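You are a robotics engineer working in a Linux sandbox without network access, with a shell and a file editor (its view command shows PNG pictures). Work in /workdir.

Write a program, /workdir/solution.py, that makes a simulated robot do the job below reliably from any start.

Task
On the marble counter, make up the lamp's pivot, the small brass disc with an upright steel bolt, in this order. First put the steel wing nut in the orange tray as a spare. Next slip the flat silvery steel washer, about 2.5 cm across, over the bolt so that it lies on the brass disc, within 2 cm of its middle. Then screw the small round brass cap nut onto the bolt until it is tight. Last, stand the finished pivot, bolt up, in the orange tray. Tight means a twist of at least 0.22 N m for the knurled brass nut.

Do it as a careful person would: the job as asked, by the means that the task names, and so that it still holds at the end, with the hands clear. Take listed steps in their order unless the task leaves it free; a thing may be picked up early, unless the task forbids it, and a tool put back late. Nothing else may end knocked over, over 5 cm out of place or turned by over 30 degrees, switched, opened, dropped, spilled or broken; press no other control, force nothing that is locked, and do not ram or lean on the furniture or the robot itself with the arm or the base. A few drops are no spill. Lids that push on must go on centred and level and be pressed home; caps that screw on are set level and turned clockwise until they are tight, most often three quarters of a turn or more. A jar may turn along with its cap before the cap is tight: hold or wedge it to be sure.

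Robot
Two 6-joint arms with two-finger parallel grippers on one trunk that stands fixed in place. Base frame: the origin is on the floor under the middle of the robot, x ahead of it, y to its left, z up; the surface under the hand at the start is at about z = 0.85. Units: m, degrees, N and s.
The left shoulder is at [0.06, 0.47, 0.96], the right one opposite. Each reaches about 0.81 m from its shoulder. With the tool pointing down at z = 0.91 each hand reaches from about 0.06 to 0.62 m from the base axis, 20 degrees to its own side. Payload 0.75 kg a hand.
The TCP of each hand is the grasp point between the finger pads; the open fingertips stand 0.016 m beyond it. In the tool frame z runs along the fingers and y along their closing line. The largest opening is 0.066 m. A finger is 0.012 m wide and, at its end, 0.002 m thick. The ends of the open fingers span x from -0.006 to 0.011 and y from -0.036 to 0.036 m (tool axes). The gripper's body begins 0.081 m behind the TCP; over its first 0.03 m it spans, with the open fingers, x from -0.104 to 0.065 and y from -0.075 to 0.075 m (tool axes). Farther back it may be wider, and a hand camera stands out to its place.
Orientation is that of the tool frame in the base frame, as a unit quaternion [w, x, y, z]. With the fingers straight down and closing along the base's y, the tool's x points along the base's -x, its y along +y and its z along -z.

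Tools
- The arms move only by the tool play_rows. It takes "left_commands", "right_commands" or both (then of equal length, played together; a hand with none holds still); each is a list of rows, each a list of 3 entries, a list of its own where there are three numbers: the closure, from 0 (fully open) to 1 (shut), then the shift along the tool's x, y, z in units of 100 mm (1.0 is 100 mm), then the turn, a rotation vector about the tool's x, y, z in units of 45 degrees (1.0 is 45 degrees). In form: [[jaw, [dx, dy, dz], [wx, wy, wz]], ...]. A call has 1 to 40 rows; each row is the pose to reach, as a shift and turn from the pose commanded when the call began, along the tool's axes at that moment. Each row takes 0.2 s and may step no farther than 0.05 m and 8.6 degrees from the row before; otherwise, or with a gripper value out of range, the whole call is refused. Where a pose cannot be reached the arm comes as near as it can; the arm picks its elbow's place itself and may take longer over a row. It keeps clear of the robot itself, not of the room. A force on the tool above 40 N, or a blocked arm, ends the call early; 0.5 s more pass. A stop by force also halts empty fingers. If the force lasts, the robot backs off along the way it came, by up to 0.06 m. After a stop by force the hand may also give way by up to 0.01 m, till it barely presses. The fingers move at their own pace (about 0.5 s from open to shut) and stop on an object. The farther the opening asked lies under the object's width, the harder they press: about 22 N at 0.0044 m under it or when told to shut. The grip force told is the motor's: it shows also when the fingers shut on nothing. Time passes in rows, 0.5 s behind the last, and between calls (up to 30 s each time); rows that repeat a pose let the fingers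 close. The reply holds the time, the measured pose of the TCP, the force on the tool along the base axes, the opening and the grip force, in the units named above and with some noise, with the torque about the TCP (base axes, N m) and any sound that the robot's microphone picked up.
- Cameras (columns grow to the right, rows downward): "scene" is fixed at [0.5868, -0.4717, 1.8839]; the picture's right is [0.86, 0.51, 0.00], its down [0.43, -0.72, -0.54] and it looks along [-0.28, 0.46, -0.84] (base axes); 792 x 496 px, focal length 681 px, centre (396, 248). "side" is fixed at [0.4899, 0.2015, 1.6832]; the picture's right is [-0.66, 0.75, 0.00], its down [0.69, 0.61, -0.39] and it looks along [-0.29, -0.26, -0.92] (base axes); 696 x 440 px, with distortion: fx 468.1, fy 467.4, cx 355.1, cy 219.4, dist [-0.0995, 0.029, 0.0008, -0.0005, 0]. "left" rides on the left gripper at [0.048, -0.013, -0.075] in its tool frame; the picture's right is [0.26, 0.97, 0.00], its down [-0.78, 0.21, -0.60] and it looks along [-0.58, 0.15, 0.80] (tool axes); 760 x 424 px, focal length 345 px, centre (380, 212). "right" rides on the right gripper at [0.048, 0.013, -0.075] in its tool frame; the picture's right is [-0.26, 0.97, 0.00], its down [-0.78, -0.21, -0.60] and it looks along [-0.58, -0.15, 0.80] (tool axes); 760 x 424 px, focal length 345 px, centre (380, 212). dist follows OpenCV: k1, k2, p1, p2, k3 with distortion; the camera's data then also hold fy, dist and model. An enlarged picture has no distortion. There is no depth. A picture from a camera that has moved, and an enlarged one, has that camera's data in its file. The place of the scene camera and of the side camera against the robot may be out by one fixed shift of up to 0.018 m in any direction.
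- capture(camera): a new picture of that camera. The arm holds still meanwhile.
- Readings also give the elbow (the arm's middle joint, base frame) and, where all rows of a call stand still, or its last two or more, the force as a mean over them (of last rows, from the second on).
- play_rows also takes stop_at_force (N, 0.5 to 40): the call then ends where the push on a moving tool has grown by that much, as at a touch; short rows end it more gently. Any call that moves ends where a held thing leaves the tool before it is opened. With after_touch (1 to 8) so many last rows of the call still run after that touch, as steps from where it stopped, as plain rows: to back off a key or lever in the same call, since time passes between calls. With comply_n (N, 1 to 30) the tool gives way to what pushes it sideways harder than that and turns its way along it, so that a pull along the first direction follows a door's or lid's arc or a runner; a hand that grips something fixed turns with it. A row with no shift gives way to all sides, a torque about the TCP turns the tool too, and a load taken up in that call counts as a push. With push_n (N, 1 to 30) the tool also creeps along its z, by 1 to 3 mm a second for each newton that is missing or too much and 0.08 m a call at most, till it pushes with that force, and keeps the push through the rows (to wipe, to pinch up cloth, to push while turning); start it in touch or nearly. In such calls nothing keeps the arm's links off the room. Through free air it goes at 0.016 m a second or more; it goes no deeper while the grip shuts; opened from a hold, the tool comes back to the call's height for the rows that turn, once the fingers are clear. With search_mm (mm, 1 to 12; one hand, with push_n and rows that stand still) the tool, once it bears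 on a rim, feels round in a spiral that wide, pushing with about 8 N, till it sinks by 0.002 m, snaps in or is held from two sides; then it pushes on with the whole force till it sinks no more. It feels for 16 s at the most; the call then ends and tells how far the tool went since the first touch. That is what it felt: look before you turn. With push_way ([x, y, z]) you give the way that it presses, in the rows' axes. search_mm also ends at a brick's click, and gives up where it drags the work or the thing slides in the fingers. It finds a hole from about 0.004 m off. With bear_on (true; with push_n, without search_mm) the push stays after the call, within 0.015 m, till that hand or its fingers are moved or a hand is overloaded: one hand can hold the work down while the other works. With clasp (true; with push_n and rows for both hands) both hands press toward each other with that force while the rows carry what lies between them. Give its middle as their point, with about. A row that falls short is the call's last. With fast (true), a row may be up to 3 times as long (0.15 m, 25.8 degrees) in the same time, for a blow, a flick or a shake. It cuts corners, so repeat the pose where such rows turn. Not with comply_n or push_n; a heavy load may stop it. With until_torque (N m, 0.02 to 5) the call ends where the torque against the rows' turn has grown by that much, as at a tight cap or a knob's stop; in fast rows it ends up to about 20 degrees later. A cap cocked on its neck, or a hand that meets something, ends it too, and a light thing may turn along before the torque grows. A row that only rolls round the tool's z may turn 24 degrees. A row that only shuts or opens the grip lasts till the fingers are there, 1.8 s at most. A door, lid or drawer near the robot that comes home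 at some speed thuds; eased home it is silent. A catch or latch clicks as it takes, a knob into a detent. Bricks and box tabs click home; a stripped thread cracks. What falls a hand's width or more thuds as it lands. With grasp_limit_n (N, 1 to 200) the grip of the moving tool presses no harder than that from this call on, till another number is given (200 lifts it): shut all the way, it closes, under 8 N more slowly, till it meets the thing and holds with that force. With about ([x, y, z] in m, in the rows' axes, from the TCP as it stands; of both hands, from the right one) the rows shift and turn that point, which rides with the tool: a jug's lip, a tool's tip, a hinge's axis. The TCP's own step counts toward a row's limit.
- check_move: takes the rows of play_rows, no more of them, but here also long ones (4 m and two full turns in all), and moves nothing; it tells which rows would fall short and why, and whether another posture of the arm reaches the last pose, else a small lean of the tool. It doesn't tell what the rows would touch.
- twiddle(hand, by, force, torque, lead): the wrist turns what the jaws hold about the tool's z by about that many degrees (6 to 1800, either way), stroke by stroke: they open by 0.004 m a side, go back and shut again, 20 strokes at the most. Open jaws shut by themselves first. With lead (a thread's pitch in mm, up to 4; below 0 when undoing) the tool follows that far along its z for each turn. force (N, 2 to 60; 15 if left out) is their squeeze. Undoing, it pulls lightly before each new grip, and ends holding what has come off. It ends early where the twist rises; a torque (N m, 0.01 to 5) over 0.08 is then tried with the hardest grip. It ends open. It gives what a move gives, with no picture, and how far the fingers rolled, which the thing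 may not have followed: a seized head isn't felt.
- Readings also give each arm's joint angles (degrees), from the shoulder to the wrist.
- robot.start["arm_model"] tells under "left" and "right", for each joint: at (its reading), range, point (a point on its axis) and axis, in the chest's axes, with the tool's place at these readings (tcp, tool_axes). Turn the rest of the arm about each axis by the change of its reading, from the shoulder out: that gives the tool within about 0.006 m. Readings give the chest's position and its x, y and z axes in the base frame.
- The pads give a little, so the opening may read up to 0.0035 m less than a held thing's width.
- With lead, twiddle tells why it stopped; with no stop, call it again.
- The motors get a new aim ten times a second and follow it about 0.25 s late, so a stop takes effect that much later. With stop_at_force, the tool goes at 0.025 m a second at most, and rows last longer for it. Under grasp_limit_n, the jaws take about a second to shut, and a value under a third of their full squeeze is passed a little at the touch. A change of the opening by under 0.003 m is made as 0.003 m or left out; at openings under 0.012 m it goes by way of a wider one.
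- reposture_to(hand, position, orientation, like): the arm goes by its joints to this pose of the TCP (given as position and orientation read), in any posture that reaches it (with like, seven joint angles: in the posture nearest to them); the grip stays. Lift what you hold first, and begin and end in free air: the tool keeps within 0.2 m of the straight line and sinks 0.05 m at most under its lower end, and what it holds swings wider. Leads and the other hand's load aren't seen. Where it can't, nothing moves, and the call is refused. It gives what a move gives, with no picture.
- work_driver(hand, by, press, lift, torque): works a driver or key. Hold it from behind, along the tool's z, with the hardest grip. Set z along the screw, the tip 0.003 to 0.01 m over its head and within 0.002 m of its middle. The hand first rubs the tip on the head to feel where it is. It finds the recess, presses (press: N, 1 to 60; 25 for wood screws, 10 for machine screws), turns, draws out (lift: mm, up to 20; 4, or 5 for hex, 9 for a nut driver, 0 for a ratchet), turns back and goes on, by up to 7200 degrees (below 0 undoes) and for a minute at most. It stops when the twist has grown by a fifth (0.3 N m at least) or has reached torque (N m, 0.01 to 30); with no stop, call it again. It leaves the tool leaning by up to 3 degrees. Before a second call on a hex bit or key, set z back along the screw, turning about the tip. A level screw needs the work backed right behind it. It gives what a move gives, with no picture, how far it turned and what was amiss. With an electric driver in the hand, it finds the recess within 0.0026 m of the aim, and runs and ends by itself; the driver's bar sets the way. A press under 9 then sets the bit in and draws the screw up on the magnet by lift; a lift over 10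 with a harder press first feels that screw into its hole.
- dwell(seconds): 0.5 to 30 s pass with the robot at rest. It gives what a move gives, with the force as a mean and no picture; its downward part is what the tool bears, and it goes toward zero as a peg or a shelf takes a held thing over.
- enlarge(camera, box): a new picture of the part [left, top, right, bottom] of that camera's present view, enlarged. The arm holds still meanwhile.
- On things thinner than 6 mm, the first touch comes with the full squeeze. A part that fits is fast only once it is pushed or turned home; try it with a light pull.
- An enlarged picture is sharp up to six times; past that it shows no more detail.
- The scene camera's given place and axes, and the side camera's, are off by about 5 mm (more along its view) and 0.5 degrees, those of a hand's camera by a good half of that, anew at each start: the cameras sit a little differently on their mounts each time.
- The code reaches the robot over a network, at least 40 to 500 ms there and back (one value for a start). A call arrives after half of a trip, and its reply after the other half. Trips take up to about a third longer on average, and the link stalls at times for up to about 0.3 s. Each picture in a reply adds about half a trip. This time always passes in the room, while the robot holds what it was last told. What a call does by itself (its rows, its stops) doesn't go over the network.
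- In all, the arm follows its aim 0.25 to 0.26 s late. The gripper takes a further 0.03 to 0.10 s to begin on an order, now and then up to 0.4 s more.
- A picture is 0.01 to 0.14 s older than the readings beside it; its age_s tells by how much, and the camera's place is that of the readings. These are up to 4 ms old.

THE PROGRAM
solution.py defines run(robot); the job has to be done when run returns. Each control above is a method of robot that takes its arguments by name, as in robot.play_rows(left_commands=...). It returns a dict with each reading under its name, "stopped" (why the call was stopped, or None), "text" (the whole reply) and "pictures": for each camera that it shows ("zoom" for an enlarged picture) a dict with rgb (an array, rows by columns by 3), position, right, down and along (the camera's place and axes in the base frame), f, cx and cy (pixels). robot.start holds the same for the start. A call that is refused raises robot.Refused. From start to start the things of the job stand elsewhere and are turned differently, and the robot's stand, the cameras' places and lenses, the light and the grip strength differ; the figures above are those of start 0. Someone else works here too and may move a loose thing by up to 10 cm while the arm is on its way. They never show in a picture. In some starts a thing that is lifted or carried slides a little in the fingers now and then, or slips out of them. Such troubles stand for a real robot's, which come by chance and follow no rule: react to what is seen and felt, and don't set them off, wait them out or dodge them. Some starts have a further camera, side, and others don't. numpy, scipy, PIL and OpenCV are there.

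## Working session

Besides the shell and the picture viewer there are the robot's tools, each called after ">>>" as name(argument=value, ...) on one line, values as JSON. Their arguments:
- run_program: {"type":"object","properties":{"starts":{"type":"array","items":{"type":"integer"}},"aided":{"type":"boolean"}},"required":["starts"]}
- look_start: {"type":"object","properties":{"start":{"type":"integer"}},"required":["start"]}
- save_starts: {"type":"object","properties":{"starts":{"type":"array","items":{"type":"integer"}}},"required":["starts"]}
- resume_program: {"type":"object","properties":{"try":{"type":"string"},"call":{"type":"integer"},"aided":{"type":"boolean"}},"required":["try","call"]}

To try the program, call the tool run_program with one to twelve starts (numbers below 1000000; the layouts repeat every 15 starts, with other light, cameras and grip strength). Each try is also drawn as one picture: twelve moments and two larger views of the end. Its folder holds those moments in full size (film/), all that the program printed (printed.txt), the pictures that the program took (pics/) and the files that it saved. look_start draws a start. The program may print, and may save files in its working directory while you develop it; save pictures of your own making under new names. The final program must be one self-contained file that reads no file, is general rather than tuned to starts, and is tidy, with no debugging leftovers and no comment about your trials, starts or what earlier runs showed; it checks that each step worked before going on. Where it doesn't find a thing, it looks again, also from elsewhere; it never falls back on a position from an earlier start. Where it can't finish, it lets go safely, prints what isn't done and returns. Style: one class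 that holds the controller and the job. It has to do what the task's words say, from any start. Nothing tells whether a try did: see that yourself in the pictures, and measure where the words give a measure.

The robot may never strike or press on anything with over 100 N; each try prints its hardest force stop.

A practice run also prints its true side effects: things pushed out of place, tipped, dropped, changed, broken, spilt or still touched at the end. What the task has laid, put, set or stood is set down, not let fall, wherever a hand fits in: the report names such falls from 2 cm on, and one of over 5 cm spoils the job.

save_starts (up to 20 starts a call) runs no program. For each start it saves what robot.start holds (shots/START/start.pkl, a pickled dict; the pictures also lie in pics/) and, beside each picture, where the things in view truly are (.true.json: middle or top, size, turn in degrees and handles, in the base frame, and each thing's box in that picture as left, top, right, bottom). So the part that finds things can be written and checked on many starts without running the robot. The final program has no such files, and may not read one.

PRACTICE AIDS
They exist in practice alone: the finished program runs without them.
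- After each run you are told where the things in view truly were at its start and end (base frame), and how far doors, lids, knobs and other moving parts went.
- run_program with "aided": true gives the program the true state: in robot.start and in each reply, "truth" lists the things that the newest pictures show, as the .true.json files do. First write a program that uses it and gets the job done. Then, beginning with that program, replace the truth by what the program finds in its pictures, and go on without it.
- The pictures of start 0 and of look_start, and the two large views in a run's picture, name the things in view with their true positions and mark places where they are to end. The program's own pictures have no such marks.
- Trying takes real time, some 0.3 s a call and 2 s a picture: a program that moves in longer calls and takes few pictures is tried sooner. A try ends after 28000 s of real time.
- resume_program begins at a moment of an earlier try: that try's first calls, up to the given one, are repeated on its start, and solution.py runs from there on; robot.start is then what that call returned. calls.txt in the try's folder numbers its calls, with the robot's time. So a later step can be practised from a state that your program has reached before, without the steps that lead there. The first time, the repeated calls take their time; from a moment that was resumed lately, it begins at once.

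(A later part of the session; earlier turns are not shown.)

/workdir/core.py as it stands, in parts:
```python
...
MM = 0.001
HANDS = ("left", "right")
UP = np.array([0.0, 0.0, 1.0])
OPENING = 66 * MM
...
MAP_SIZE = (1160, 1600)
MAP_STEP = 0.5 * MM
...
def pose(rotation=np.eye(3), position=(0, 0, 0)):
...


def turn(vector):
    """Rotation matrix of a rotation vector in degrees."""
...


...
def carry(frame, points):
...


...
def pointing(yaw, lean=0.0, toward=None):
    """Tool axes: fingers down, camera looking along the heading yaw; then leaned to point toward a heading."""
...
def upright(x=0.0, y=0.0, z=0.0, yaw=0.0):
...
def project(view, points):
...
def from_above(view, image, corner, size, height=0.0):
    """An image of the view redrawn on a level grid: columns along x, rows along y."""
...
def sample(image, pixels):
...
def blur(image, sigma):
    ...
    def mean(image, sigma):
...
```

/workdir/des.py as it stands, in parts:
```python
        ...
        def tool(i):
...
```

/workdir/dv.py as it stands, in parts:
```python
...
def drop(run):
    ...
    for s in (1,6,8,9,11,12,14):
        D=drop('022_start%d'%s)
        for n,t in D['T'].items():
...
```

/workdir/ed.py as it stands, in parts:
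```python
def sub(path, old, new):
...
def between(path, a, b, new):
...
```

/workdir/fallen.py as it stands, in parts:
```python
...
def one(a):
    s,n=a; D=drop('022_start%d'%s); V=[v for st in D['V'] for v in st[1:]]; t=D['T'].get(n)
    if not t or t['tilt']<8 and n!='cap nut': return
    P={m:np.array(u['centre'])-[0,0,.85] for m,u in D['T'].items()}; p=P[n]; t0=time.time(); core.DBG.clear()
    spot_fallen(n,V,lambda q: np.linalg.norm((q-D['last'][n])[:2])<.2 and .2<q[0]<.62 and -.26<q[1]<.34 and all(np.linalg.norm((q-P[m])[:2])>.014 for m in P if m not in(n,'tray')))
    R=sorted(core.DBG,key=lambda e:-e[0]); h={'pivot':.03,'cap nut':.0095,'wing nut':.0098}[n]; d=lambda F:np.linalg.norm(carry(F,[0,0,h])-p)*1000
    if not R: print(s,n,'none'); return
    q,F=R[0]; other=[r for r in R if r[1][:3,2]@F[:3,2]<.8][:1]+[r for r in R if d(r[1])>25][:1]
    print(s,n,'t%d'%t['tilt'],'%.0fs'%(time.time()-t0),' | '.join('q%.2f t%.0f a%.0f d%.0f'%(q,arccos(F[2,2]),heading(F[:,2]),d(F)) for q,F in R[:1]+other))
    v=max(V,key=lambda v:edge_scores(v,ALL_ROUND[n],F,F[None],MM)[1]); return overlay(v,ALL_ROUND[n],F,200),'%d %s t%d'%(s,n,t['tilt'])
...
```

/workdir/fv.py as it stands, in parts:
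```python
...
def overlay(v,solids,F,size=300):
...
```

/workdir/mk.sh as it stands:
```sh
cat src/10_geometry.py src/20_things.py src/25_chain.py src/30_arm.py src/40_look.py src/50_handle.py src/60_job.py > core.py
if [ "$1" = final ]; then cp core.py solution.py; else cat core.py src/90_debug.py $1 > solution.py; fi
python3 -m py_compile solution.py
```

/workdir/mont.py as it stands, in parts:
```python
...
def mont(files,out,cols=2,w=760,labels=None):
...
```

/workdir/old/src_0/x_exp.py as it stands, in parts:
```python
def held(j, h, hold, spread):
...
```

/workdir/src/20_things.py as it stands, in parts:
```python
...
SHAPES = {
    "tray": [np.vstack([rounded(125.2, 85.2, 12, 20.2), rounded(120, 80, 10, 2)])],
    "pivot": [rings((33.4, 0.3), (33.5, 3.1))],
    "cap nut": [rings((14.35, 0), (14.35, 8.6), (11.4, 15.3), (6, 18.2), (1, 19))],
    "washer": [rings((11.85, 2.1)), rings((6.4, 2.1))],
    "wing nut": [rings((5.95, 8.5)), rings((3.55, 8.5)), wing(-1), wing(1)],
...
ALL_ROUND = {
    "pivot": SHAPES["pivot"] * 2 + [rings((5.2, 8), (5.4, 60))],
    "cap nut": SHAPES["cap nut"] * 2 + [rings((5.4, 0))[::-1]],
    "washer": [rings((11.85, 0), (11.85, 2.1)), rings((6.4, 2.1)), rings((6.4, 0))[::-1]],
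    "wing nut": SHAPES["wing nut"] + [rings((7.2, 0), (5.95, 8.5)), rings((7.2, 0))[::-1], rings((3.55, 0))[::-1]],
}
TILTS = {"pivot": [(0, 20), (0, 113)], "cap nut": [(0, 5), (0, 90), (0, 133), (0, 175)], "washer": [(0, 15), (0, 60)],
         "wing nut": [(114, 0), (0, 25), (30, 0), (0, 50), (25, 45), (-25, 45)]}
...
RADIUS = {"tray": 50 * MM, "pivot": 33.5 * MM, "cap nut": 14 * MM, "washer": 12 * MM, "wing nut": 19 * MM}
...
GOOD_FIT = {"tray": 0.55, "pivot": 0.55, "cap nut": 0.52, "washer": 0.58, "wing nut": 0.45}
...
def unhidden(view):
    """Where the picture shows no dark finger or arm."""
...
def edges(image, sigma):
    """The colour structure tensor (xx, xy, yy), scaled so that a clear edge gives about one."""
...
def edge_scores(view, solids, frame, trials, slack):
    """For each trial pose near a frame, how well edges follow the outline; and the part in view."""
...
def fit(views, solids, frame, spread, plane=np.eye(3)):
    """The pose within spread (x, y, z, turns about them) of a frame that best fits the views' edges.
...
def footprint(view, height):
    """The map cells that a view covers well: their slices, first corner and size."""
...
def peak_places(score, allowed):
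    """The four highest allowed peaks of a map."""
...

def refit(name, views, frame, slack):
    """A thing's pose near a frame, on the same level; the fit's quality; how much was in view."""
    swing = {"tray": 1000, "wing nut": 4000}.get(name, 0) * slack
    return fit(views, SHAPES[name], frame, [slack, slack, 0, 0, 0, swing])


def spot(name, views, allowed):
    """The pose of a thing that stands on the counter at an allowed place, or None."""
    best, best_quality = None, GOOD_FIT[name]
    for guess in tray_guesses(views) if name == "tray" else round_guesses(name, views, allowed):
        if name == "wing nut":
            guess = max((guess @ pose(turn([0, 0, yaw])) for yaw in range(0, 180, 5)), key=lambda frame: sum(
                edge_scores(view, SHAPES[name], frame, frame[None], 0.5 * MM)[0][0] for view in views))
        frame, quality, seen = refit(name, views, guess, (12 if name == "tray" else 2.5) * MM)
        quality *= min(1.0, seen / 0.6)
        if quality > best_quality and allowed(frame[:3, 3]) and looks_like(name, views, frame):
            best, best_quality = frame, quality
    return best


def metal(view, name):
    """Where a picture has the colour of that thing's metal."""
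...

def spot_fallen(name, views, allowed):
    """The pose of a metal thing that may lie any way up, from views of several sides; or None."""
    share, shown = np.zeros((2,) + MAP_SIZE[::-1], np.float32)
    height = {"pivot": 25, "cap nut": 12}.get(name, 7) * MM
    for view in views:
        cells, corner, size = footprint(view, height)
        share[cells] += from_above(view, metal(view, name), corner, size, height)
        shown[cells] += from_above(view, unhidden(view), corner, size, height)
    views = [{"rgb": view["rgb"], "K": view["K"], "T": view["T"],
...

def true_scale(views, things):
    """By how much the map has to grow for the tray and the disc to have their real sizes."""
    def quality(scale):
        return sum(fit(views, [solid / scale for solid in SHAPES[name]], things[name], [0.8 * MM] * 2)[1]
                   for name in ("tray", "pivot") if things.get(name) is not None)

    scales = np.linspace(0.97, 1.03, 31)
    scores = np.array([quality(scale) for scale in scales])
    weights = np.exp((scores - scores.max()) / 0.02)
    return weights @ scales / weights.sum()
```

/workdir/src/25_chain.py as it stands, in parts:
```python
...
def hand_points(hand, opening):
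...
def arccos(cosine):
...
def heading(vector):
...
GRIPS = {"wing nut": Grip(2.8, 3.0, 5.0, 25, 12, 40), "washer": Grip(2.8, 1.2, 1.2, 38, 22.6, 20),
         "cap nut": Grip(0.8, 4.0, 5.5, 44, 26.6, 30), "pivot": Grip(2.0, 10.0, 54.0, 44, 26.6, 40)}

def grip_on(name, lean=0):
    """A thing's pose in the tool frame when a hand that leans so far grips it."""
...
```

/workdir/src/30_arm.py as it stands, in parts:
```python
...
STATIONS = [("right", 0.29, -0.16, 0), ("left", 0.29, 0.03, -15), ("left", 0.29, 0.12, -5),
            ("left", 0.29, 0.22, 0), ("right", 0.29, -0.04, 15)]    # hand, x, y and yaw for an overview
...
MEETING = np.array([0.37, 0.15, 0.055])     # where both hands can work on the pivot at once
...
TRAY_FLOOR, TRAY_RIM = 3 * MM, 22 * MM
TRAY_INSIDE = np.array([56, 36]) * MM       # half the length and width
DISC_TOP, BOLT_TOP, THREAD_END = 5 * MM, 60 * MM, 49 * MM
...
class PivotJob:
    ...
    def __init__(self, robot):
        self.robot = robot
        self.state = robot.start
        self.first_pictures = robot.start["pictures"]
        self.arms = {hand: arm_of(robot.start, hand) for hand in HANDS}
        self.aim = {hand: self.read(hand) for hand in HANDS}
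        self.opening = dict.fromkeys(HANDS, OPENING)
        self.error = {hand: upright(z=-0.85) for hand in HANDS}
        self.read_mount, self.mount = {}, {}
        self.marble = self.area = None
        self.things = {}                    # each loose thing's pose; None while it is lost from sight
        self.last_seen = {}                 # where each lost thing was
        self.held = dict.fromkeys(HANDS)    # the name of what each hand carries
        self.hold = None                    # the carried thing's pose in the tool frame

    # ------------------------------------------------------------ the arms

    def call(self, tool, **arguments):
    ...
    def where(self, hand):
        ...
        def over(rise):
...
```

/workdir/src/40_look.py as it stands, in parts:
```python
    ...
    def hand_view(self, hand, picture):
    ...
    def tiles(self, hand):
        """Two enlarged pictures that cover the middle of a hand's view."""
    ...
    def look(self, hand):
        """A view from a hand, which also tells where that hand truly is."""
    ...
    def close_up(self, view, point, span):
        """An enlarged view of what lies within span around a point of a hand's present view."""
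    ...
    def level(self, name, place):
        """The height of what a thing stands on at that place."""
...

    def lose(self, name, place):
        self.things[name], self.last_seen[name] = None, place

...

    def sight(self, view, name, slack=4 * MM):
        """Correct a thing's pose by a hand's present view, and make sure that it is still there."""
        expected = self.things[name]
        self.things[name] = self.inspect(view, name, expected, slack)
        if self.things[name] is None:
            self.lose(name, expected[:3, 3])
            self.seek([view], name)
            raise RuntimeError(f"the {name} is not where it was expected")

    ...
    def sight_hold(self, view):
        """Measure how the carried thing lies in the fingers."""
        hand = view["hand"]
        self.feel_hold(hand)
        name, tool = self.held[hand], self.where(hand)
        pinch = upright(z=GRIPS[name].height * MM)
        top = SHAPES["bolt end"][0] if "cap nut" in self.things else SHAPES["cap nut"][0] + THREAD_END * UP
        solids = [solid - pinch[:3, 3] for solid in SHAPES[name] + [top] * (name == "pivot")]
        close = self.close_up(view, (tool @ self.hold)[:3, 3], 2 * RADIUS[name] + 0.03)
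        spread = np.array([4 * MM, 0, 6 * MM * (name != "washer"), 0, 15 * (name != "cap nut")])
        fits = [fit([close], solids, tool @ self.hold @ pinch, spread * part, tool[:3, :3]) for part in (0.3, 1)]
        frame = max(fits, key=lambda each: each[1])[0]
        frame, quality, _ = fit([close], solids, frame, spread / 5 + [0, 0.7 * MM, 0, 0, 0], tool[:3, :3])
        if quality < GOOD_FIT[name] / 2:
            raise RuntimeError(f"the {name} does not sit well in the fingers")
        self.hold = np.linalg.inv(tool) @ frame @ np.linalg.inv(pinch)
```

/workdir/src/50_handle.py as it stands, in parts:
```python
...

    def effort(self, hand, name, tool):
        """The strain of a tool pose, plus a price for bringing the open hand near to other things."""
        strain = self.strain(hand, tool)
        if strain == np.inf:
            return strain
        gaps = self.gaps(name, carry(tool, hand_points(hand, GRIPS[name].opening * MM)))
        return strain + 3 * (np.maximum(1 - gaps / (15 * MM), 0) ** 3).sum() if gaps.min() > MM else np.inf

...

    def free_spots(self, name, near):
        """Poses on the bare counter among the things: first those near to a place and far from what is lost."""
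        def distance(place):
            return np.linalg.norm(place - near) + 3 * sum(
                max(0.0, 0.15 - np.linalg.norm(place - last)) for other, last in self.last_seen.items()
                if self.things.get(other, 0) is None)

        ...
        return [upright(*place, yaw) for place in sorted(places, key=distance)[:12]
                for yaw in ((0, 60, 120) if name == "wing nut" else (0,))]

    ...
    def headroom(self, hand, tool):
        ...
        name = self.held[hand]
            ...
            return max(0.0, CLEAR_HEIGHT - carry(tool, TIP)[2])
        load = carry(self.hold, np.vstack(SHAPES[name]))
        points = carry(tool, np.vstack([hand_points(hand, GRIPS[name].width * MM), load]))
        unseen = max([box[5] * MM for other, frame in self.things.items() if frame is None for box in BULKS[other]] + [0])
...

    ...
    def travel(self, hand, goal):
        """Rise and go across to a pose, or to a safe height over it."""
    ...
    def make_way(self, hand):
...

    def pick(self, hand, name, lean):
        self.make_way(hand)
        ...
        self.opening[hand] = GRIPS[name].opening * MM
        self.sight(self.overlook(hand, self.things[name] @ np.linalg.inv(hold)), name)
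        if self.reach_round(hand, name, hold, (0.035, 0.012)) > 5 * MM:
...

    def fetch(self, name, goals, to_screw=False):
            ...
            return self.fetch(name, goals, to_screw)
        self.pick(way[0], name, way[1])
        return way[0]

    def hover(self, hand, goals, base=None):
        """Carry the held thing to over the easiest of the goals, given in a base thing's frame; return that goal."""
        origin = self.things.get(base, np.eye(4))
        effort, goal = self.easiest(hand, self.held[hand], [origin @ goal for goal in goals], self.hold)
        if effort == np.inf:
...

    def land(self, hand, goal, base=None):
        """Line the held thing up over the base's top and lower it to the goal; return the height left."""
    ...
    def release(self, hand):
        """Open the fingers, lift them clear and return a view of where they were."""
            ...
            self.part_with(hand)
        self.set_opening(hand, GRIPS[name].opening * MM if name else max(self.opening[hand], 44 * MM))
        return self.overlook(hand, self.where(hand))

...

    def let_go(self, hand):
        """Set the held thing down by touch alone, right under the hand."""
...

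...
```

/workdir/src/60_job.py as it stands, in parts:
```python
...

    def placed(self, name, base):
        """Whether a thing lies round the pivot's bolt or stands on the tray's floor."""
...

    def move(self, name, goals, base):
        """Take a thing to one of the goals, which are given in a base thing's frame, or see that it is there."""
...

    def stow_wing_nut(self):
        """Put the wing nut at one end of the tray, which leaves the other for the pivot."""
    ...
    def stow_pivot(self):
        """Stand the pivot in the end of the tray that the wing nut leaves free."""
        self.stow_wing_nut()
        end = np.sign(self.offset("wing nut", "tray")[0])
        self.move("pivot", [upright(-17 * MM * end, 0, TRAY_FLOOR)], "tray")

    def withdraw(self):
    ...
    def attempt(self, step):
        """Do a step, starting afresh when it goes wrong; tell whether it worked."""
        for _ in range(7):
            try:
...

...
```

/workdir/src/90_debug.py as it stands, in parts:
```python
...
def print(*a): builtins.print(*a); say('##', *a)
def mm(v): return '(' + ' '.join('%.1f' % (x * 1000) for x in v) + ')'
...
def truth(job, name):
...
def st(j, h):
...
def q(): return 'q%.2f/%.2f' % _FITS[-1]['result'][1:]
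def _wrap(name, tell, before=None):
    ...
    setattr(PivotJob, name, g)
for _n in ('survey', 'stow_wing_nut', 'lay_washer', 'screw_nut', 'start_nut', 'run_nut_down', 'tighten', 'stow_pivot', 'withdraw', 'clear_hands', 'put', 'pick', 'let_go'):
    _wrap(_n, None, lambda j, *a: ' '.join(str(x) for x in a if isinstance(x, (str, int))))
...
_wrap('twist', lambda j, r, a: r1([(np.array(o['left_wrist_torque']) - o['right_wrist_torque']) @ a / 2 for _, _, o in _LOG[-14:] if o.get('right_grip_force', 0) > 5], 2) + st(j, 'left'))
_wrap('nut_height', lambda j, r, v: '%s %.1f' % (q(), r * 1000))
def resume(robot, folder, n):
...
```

View /workdir/v/a.jpg

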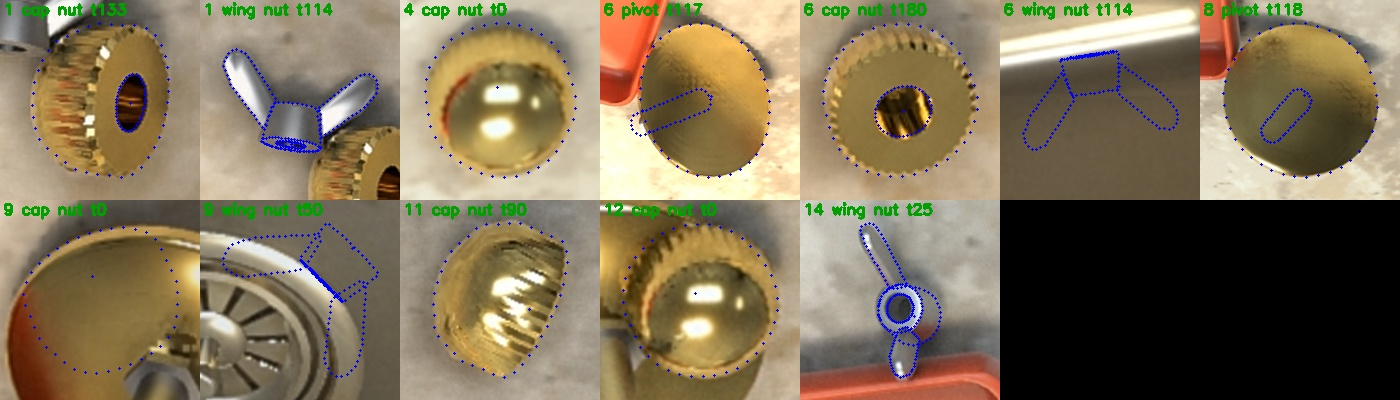

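```bash
cd /workdir && cat > p5.py <<'E'
from ed import *
T='src/20_things.py'; K='src/40_look.py'; H='src/50_handle.py'; J='src/60_job.py'; A='src/30_arm.py'
between(T,'def spot_fallen','def true_scale','''def metal_guesses(name, views, allowed):
    """The places where the views agree on a small patch of that thing's metal."""
    share, shown = np.zeros((2,) + MAP_SIZE[::-1], np.float32)
    height = {"pivot": 25, "cap nut": 12}.get(name, 7) * MM
    for view in views:
        cells, corner, size = footprint(view, height)
        share[cells] += from_above(view, metal(view, name), corner, size, height)
        shown[cells] += from_above(view, unhidden(view), corner, size, height)
    near, around = (blur(share, sigma) / (blur(shown, sigma) + 0.3)
                    for sigma in np.array([0.4, 1.2]) * RADIUS[name] / MAP_STEP)
    return peak_places(near * (1 - around) ** 2, allowed)


def resting_guesses(views, solids, tilts, place, pitch):
    """For each tilt, the two poses near a place whose outlines best suit the edges."""
    lattice = np.zeros((15 * 15, 4, 4))
    lattice[:, :2, 3] = pitch * np.mgrid[-7:8, -7:8].reshape(2, -1).T
    for tilt in tilts:
        guesses = []
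        for yaw in range(0, 360, 15):
            axes = turn([0, 0, yaw]) @ turn([*tilt, 0])
            frame = pose(axes, place - (np.vstack(solids) @ axes[2]).min() * UP)
            scores = sum(edge_scores(view, solids, frame, frame + lattice, pitch / 2)[0] for view in views)
            guesses.append((np.max(scores), frame + lattice[np.argmax(scores)]))
        yield from (frame for _, frame in sorted(guesses, key=lambda guess: -guess[0])[:2])


def spot_fallen(name, views, allowed):
    """The pose of a metal thing that may lie any way up, from views of several sides; or None."""
    focused = [{"rgb": view["rgb"], "K": view["K"], "T": view["T"],
                "focus": (blur(metal(view, name), 5) > 0.1) * unhidden(view)} for view in views]
    middle = np.vstack(ALL_ROUND[name]).mean(0)
    solids, pitch = [solid - middle for solid in ALL_ROUND[name]], RADIUS[name] / 12
    best, best_quality = None, 0.42
    for place in metal_guesses(name, views, allowed):
        near = [view for view in focused if sample(unhidden(view), project(view, place + np.vstack(solids)[None])).any()]
        for frame in resting_guesses(near, solids, TILTS[name], place, pitch) if near else ():
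            for spread in ([2 * pitch] * 3, [pitch, pitch, 0, 12, 12, 12], [pitch] * 3):
                frame, quality, seen = fit(near, solids, frame, spread)
                if quality < best_quality / 2:
                    break
            frame, quality = frame @ upright(*-middle), quality * min(1.0, seen / 1.2)
            if quality > best_quality and allowed(frame[:3, 3]):
                best, best_quality = frame, quality
    return best


''')
between(T,'def refit','def spot(','''def refit(name, views, frame, slack, fallen=None):
    """A thing's pose near a frame, on the same level; the fit's quality; how much was in view."""
    swing = {"tray": 1000, "wing nut": 4000}.get(name, 3000 if fallen else 0) * slack
    return fit(views, fallen or SHAPES[name], frame, [slack, slack, 0, 0, 0, swing])


''')
sub(A,'''        self.held = dict''','''        self.fallen = {}                    # the shape of each fallen thing, in an upright frame under its grip
        self.held = dict''')
sub(A,'''in the tool frame

''','''in the tool frame
        self.span = OPENING                 # the opening with which it was taken

''')
sub('src/25_chain.py','44, 26.6, 30)','44, 26.6, 40)')
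between(K,'    def lose(','    def sight(','''    def shape(self, name):
        return self.fallen.get(name, SHAPES[name])

    def lose(self, name, place):
        self.things[name], self.last_seen[name] = None, place
        self.fallen.pop(name, None)

    def inspect(self, view, name, frame, slack):
        """A thing's pose near a frame by a close-up of a hand's present view, or None if it is not there."""
        hand, fallen = view["hand"], self.fallen.get(name)
        close = self.close_up(view, carry(frame, np.vstack(self.shape(name)).mean(0)), 2 * RADIUS[name] + 0.03)
        if self.held[hand]:
            load = carry(self.where(hand) @ self.hold, np.vstack(self.shape(self.held[hand])))
            cv2.fillConvexPoly(unhidden(close), cv2.convexHull(np.int32(project(close, load))), 0)
        first = refit(name, [close], frame, slack, fallen)
        frame, quality, seen = max(first, refit(name, [close], first[0], slack, fallen), key=lambda each: each[1])
        partly_hidden = fallen or frame[2, 3] >= DISC_TOP
        return frame if quality > GOOD_FIT[name] - (0.18 if partly_hidden else 0.1) or not seen else None

    def seek(self, views, name):
        """Spot a lost thing in a hand's present view and its parts. One view cannot tell the cap nut's way up."""
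        frame = spot(name, views, functools.partial(self.likely, name)) if name != "cap nut" else None
        if frame is not None:
            frame[2, 3] = self.level(name, frame[:3, 3])
            self.things[name] = self.inspect(views[0], name, frame, 5 * MM)

    def seek_fallen(self, views, name):
        """Spot a lost thing that may lie any way up; return its tilt if it has fallen over."""
        frame = spot_fallen(name, views, functools.partial(self.likely, name))
        if frame is None:
            return 0.0
        tilt, height = arccos(frame[2, 2]), GRIPS[name].height * MM * UP
        foot, yaw = carry(frame, height) - height, heading(frame[:, 0 if name == "wing nut" else 2])
        if tilt < (30 if name == "cap nut" else 7):
            self.things[name] = upright(*frame[:2, 3], self.level(name, foot), yaw)
            return 0.0
        self.things[name] = upright(*foot, yaw)
        self.fallen[name] = [carry(np.linalg.inv(self.things[name]) @ frame, solid) for solid in ALL_ROUND[name]]
        return tilt

    def search(self, name):
        """Look for a lost thing from one place after another; return its tilt if it has fallen over."""
        stations = sorted(STATIONS, key=lambda station: abs(station[2] - self.last_seen.get(name, MEETING)[1]))
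        for ahead, height in ((0, 0.18), (0.08, 0.14), (-0.05, 0.14)):
            views, tilt = [], 0.0
            for hand, x, y, yaw in stations:
                self.make_way(hand)
                self.opening[hand] = OPENING
                self.travel(hand, pose(pointing(yaw, -8), (x + ahead, y, height)))
                wide = self.look(hand)
                views += [self.hand_view(hand, tile) for tile in self.tiles(hand)]
                self.seek([wide] + views[-2:], name)
                if self.things[name] is None and name in TILTS and len(views) in (6, 10):
                    tilt = self.seek_fallen(views, name)
                if self.things[name] is not None:
                    return tilt
        self.last_seen.pop(name, None)
        raise RuntimeError(f"the {name} is nowhere to be seen")

''')
sub(K,'''SHAPES[name] + [top] * (name == "pivot")]''','''self.fallen.get(name, SHAPES[name] + [top] * (name == "pivot"))]''')
sub(K,'''(tool @ self.hold)[:3, 3], 2 * RADIUS''','''carry(tool @ self.hold @ pinch, np.vstack(solids).mean(0)), 2 * RADIUS''')
between(H,'    def effort','    def free_spots','''    def effort(self, hand, name, tool, span):
        """The strain of a tool pose, plus a price for bringing the open hand near to other things."""
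        strain = self.strain(hand, tool) if -41 < arccos(tool[2, 0]) - 90 < 46 else np.inf
        if strain == np.inf:
            return strain
        gaps = self.gaps(name, carry(tool, hand_points(hand, span)))
        return strain + 3 * (np.maximum(1 - gaps / (15 * MM), 0) ** 3).sum() if gaps.min() > 0 else np.inf

    def easiest(self, hand, name, frames, hold, span):
        """The least effort with which a hand holds a thing at one of the poses or their like; and that pose."""
        yaws = range(0, 360, 360 if name in self.fallen else 180 if name == "wing nut" else 15)
        options = [frame @ upright(yaw=yaw) for frame in frames for yaw in yaws]
        efforts = [self.effort(hand, name, option @ np.linalg.inv(hold), span) for option in options]
        return min(zip(efforts, options), key=lambda each: each[0], default=(np.inf, None))

    def plan(self, name, start, goals, to_screw=False):
        """The best hand, hold and opening for taking a thing from a start to one of the goals, or None."""
        leans = sorted((lean for lean in range(-30, 41, 10) if abs(lean) <= GRIPS[name].lean), key=abs)
        yaws = range(0, 360 if name in self.fallen else 180, 30 if name == "wing nut" else 180)
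        best, least = None, np.inf
        for yaw, lean, hand in [(0, 0, "left")] if to_screw else itertools.product(yaws, leans, HANDS):
            hold = grip_on(name, lean) @ upright(yaw=yaw)
            span = round(GRIPS[name].opening + 21 * np.sin(np.radians(yaw)) ** 2) * MM
            price = (lean / 25) ** 2 + 4 * (yaw % 180 > 0)
            for frames in ([start], goals):
                price += self.easiest(hand, name, frames, hold, span)[0] if price < least else np.inf
            if price < least:
                best, least = (hand, hold, span), price
        return best

''')
sub(H,'''np.vstack(SHAPES[name]))
''','''np.vstack(self.shape(name)))
''')
sub(H,'''for yaw in ((0, 60, 120) if name == "wing nut" else (0,))]''','''for yaw in ((0, 120, 240) if name == "wing nut" else (0,))]''')
between(H,'    def pick(','        self.sight(self.overlook','''    def pick(self, name, hand, hold, span):
        self.make_way(hand)
        self.things[name] = self.easiest(hand, name, [self.things[name]], hold, span)[1]
        self.opening[hand] = self.span = span
''')
sub(H,'self.pick(way[0], name, way[1])','self.pick(name, *way)')
sub(H,'for goal in goals], self.hold)','for goal in goals], self.hold, self.span)')
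sub(H,'GRIPS[name].opening * MM if name else max(self.opening[hand], 44 * MM))','max(self.opening[hand], self.span))')
sub(H,'''    def let_go(''','''    def stand_up(self, name, tilt):
        """Set a fallen thing down on a free spot, as near to upright as the hand can lean."""
        points = np.vstack(self.fallen[name])
        spots = self.free_spots(name, MEETING * [1, 0.4, 0])[:4]
        for swing in np.linspace(min(tilt, 80), 0, 9):
            axes = turn([0, -swing, 0])
            leaning = pose(axes, -np.r_[(axes @ points.mean(0))[:2], (points @ axes[2]).min()])
            goals = [frame @ upright(yaw=yaw) @ leaning for frame in spots for yaw in range(0, 360, 30)]
            way = self.plan(name, self.things[name], goals)
            if way:
                self.pick(name, *way)
                goal = self.hover(way[0], goals)
                self.land(way[0], goal)
                self.release(way[0])
                self.lose(name, carry(goal, points.mean(0)))
                return
        self.lose(name, self.things[name][:3, 3])
        raise RuntimeError(f"the fallen {name} is out of reach")

    def find(self, name):
        """Find a thing if it is lost from sight, and stand it up if it has fallen; the wing nut may lie."""
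        if name in self.fallen and name != "wing nut":
            self.lose(name, self.things[name][:3, 3])
        for _ in range(4):
            tilt = self.search(name) if self.things[name] is None else 0.0
            if not tilt or name == "wing nut":
                return
            self.stand_up(name, tilt)
        raise RuntimeError(f"the {name} does not stay upright")

    def let_go(''')
between(J,'    def placed','    def move(','''    def pivot_goal(self):
        """Where the pivot is to stand in the tray's frame: at the end that the wing nut leaves free."""
        return upright(-17 * MM * np.sign(self.offset("wing nut", "tray")[0]), 0, TRAY_FLOOR)

    def placed(self, name, base):
        """Whether a thing lies round the bolt, or on the tray's floor with room left for the pivot."""
        offset = np.abs(self.offset(name, base)[:2])
        if name == "wing nut":
            points = carry(self.things[name], np.vstack(self.shape(name)))
            gap = np.linalg.norm((points - (self.things[base] @ self.pivot_goal())[:3, 3])[:, :2], axis=1).min()
            return all(offset < TRAY_INSIDE) and gap > RADIUS["pivot"] - MM
        return all(offset < (TRAY_INSIDE - 30 * MM if name == "pivot" else 4 * MM))

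''')
sub(J,'''        """Stand the pivot in the end of the tray that the wing nut leaves free."""
        self.stow_wing_nut()
        end = np.sign(self.offset("wing nut", "tray")[0])
        self.move("pivot", [upright(-17 * MM * end, 0, TRAY_FLOOR)], "tray")
''','''        self.stow_wing_nut()
        self.move("pivot", [self.pivot_goal()], "tray")
''')
sub(J,'for _ in range(7):','for _ in range(10):')
sub('src/90_debug.py',"'put', 'pick', 'let_go'","'put', 'pick', 'let_go', 'search', 'stand_up'")
sub('src/90_debug.py',"_wrap('nut_height'","""_wrap('seek_fallen', lambda j, r, v, n: '%s tilt %.0f %s %s' % (n, r, j.things[n] is not None and mm(j.things[n][:3, 3]), truth(j, n)))
_wrap('seek', lambda j, r, v, n: '%s %s %s %s' % (n, q(), j.things[n] is not None and mm(j.things[n][:3, 3]), truth(j, n)))
_wrap('nut_height'""")
E
python3 p5.py; sh mk.sh; python3 - <<'E'
from ed import *
between('fallen.py','    P={m','    v=max(V','''    P={m:np.array(u['centre'])-[0,0,.85] for m,u in D['T'].items()}; p=P[n]; t0=time.time()
    F=spot_fallen(n,V,lambda q: np.linalg.norm((q-D['last'][n])[:2])<.2 and .2<q[0]<.62 and -.26<q[1]<.34 and all(np.linalg.norm((q-P[m])[:2])>.014 for m in P if m not in(n,'tray')))
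    if F is None: print(s,n,'none'); return
    h={'pivot':.03,'cap nut':.0095,'wing nut':.0098}[n]
    print(s,n,'t%d'%t['tilt'],'%.0fs'%(time.time()-t0),'q%.2f t%.0f d%.0f'%(fit(V,ALL_ROUND[n],F,[.1*MM])[1],arccos(F[2,2]),np.linalg.norm(carry(F,[0,0,h])-p)*1000))
''')
sub('fallen.py','Pool(3)','Pool(2)')
E
python3 fallen.py
```

```text
1 wing nut t114 10s q0.69 t114 d2
4 cap nut t0 14s q0.79 t2 d3
6 wing nut t114 15s q0.47 t136 d80
9 wing nut none
14 wing nut t25 22s q0.63 t32 d2
1 cap nut t133 11s q0.72 t132 d1
6 pivot t117 8s q0.59 t115 d2
6 cap nut t180 9s q0.57 t178 d4
8 pivot t118 6s q0.62 t119 d2
9 pivot none
9 cap nut t0 11s q0.43 t116 d17
11 cap nut t90 9s q0.75 t90 d2
12 cap nut t0 12s q0.49 t167 d8
```

```bash
cd /workdir && cat > fg2.py <<'E'
from dv import *
ims=[]
for s,n in ((6,'wing nut'),(9,'wing nut'),(12,'cap nut')):
    D=drop('022_start%d'%s); V=[v for st in D['V'] for v in st[1:]]; p=np.array(D['T'][n]['centre'])-[0,0,.85]
    al=lambda q: np.linalg.norm((q-D['last'][n])[:2])<.2 and .2<q[0]<.62 and -.26<q[1]<.34
    print(s,n,p*1000,[((q-p)[:2]*1000).round() for q in metal_guesses(n,V,al)])
    focused=[{"rgb": v["rgb"], "K": v["K"], "T": v["T"],"focus": (blur(metal(v, n), 5) > 0.1) * unhidden(v)} for v in V]
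    middle = np.vstack(ALL_ROUND[n]).mean(0); solids, pitch = [x - middle for x in ALL_ROUND[n]], RADIUS[n] / 12; place=p*[1,1,0]
    near = [v for v in focused if sample(unhidden(v), project(v, place + np.vstack(solids)[None])).any()]; R=[]
    for frame in resting_guesses(near, solids, TILTS[n], place, pitch):
        qs=[]
        for spread in ([2 * pitch] * 3, [pitch, pitch, 0, 12, 12, 12], [pitch] * 3):
            frame, quality, seen = fit(near, solids, frame, spread); qs.append(quality)
        R.append((quality,frame)); print('  ',np.round(qs,2),'seen %.1f t%.0f z%.0f'%(seen,arccos(frame[2,2]),frame[2,3]*1000),end=';')
    print()
    F=max(R,key=lambda e:e[0])[1]
    for v in sorted(near,key=lambda v:-edge_scores(v,solids,F,F[None],MM)[1])[:3]:
        ims.append(overlay(v,solids,F,200)); ims.append(overlay(dict(v,rgb=np.uint8(v['rgb']*(.3+.35*v['focus']+.35*metal(v,n))[...,None])),solids,F,200))
mont(ims,'v/a.jpg',6,200,['']*len(ims))
E
python3 fg2.py
```

```text
6 wing nut [ 483. -125.    5.] [array([124., -85.]), array([ 12., -34.]), array([ 61., -65.]), array([102., 114.])]
   [0.39 0.49 0.5 ] seen 3.0 t115 z7;   [0.33 0.5  0.5 ] seen 3.0 t115 z7;   [0.23 0.26 0.26] seen 3.0 t43 z8;   [0.17 0.25 0.25] seen 3.0 t36 z11;   [0.19 0.2  0.2 ] seen 3.0 t41 z7;   [0.16 0.19 0.2 ] seen 3.0 t51 z9;   [0.33 0.36 0.36] seen 3.0 t54 z8;   [0.27 0.2  0.2 ] seen 3.0 t47 z5;   [0.21 0.36 0.36] seen 2.9 t57 z9;   [0.24 0.34 0.33] seen 2.9 t55 z5;   [0.25 0.2  0.2 ] seen 3.0 t47 z6;   [0.33 0.39 0.39] seen 2.9 t54 z7;
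9 wing nut [339. -73.  11.] [array([ 51., 155.]), array([ -99., -117.]), array([-105.,  -12.]), array([107., -89.])]
   [0.24 0.17 0.18] seen 1.4 t100 z4;   [0.24 0.28 0.29] seen 1.5 t123 z5;   [0.25 0.27 0.27] seen 1.4 t14 z4;   [0.22 0.26 0.26] seen 1.5 t16 z4;   [0.22 0.25 0.25] seen 1.6 t14 z4;   [0.24 0.24 0.25] seen 1.5 t15 z4;   [0.28 0.32 0.32] seen 1.0 t43 z12;   [0.26 0.32 0.32] seen 1.0 t42 z12;   [0.31 0.33 0.33] seen 1.0 t52 z5;   [0.29 0.32 0.32] seen 1.0 t48 z12;   [0.27 0.33 0.33] seen 1.0 t54 z13;   [0.29 0.32 0.32] seen 1.0 t55 z11;
12 cap nut [412.  83.  14.] [array([-17.,  -4.]), array([ 25., -34.]), array([21.,  4.])]
   [0.6  0.62 0.62] seen 2.6 t12 z15;   [0.61 0.63 0.63] seen 2.6 t11 z15;   [0.47 0.47 0.47] seen 2.5 t94 z15;   [0.43 0.59 0.59] seen 2.6 t73 z11;   [0.46 0.42 0.43] seen 2.6 t125 z14;   [0.44 0.46 0.47] seen 2.7 t130 z14;   [0.44 0.48 0.48] seen 2.7 t163 z5;   [0.41 0.51 0.51] seen 2.7 t160 z4;
```

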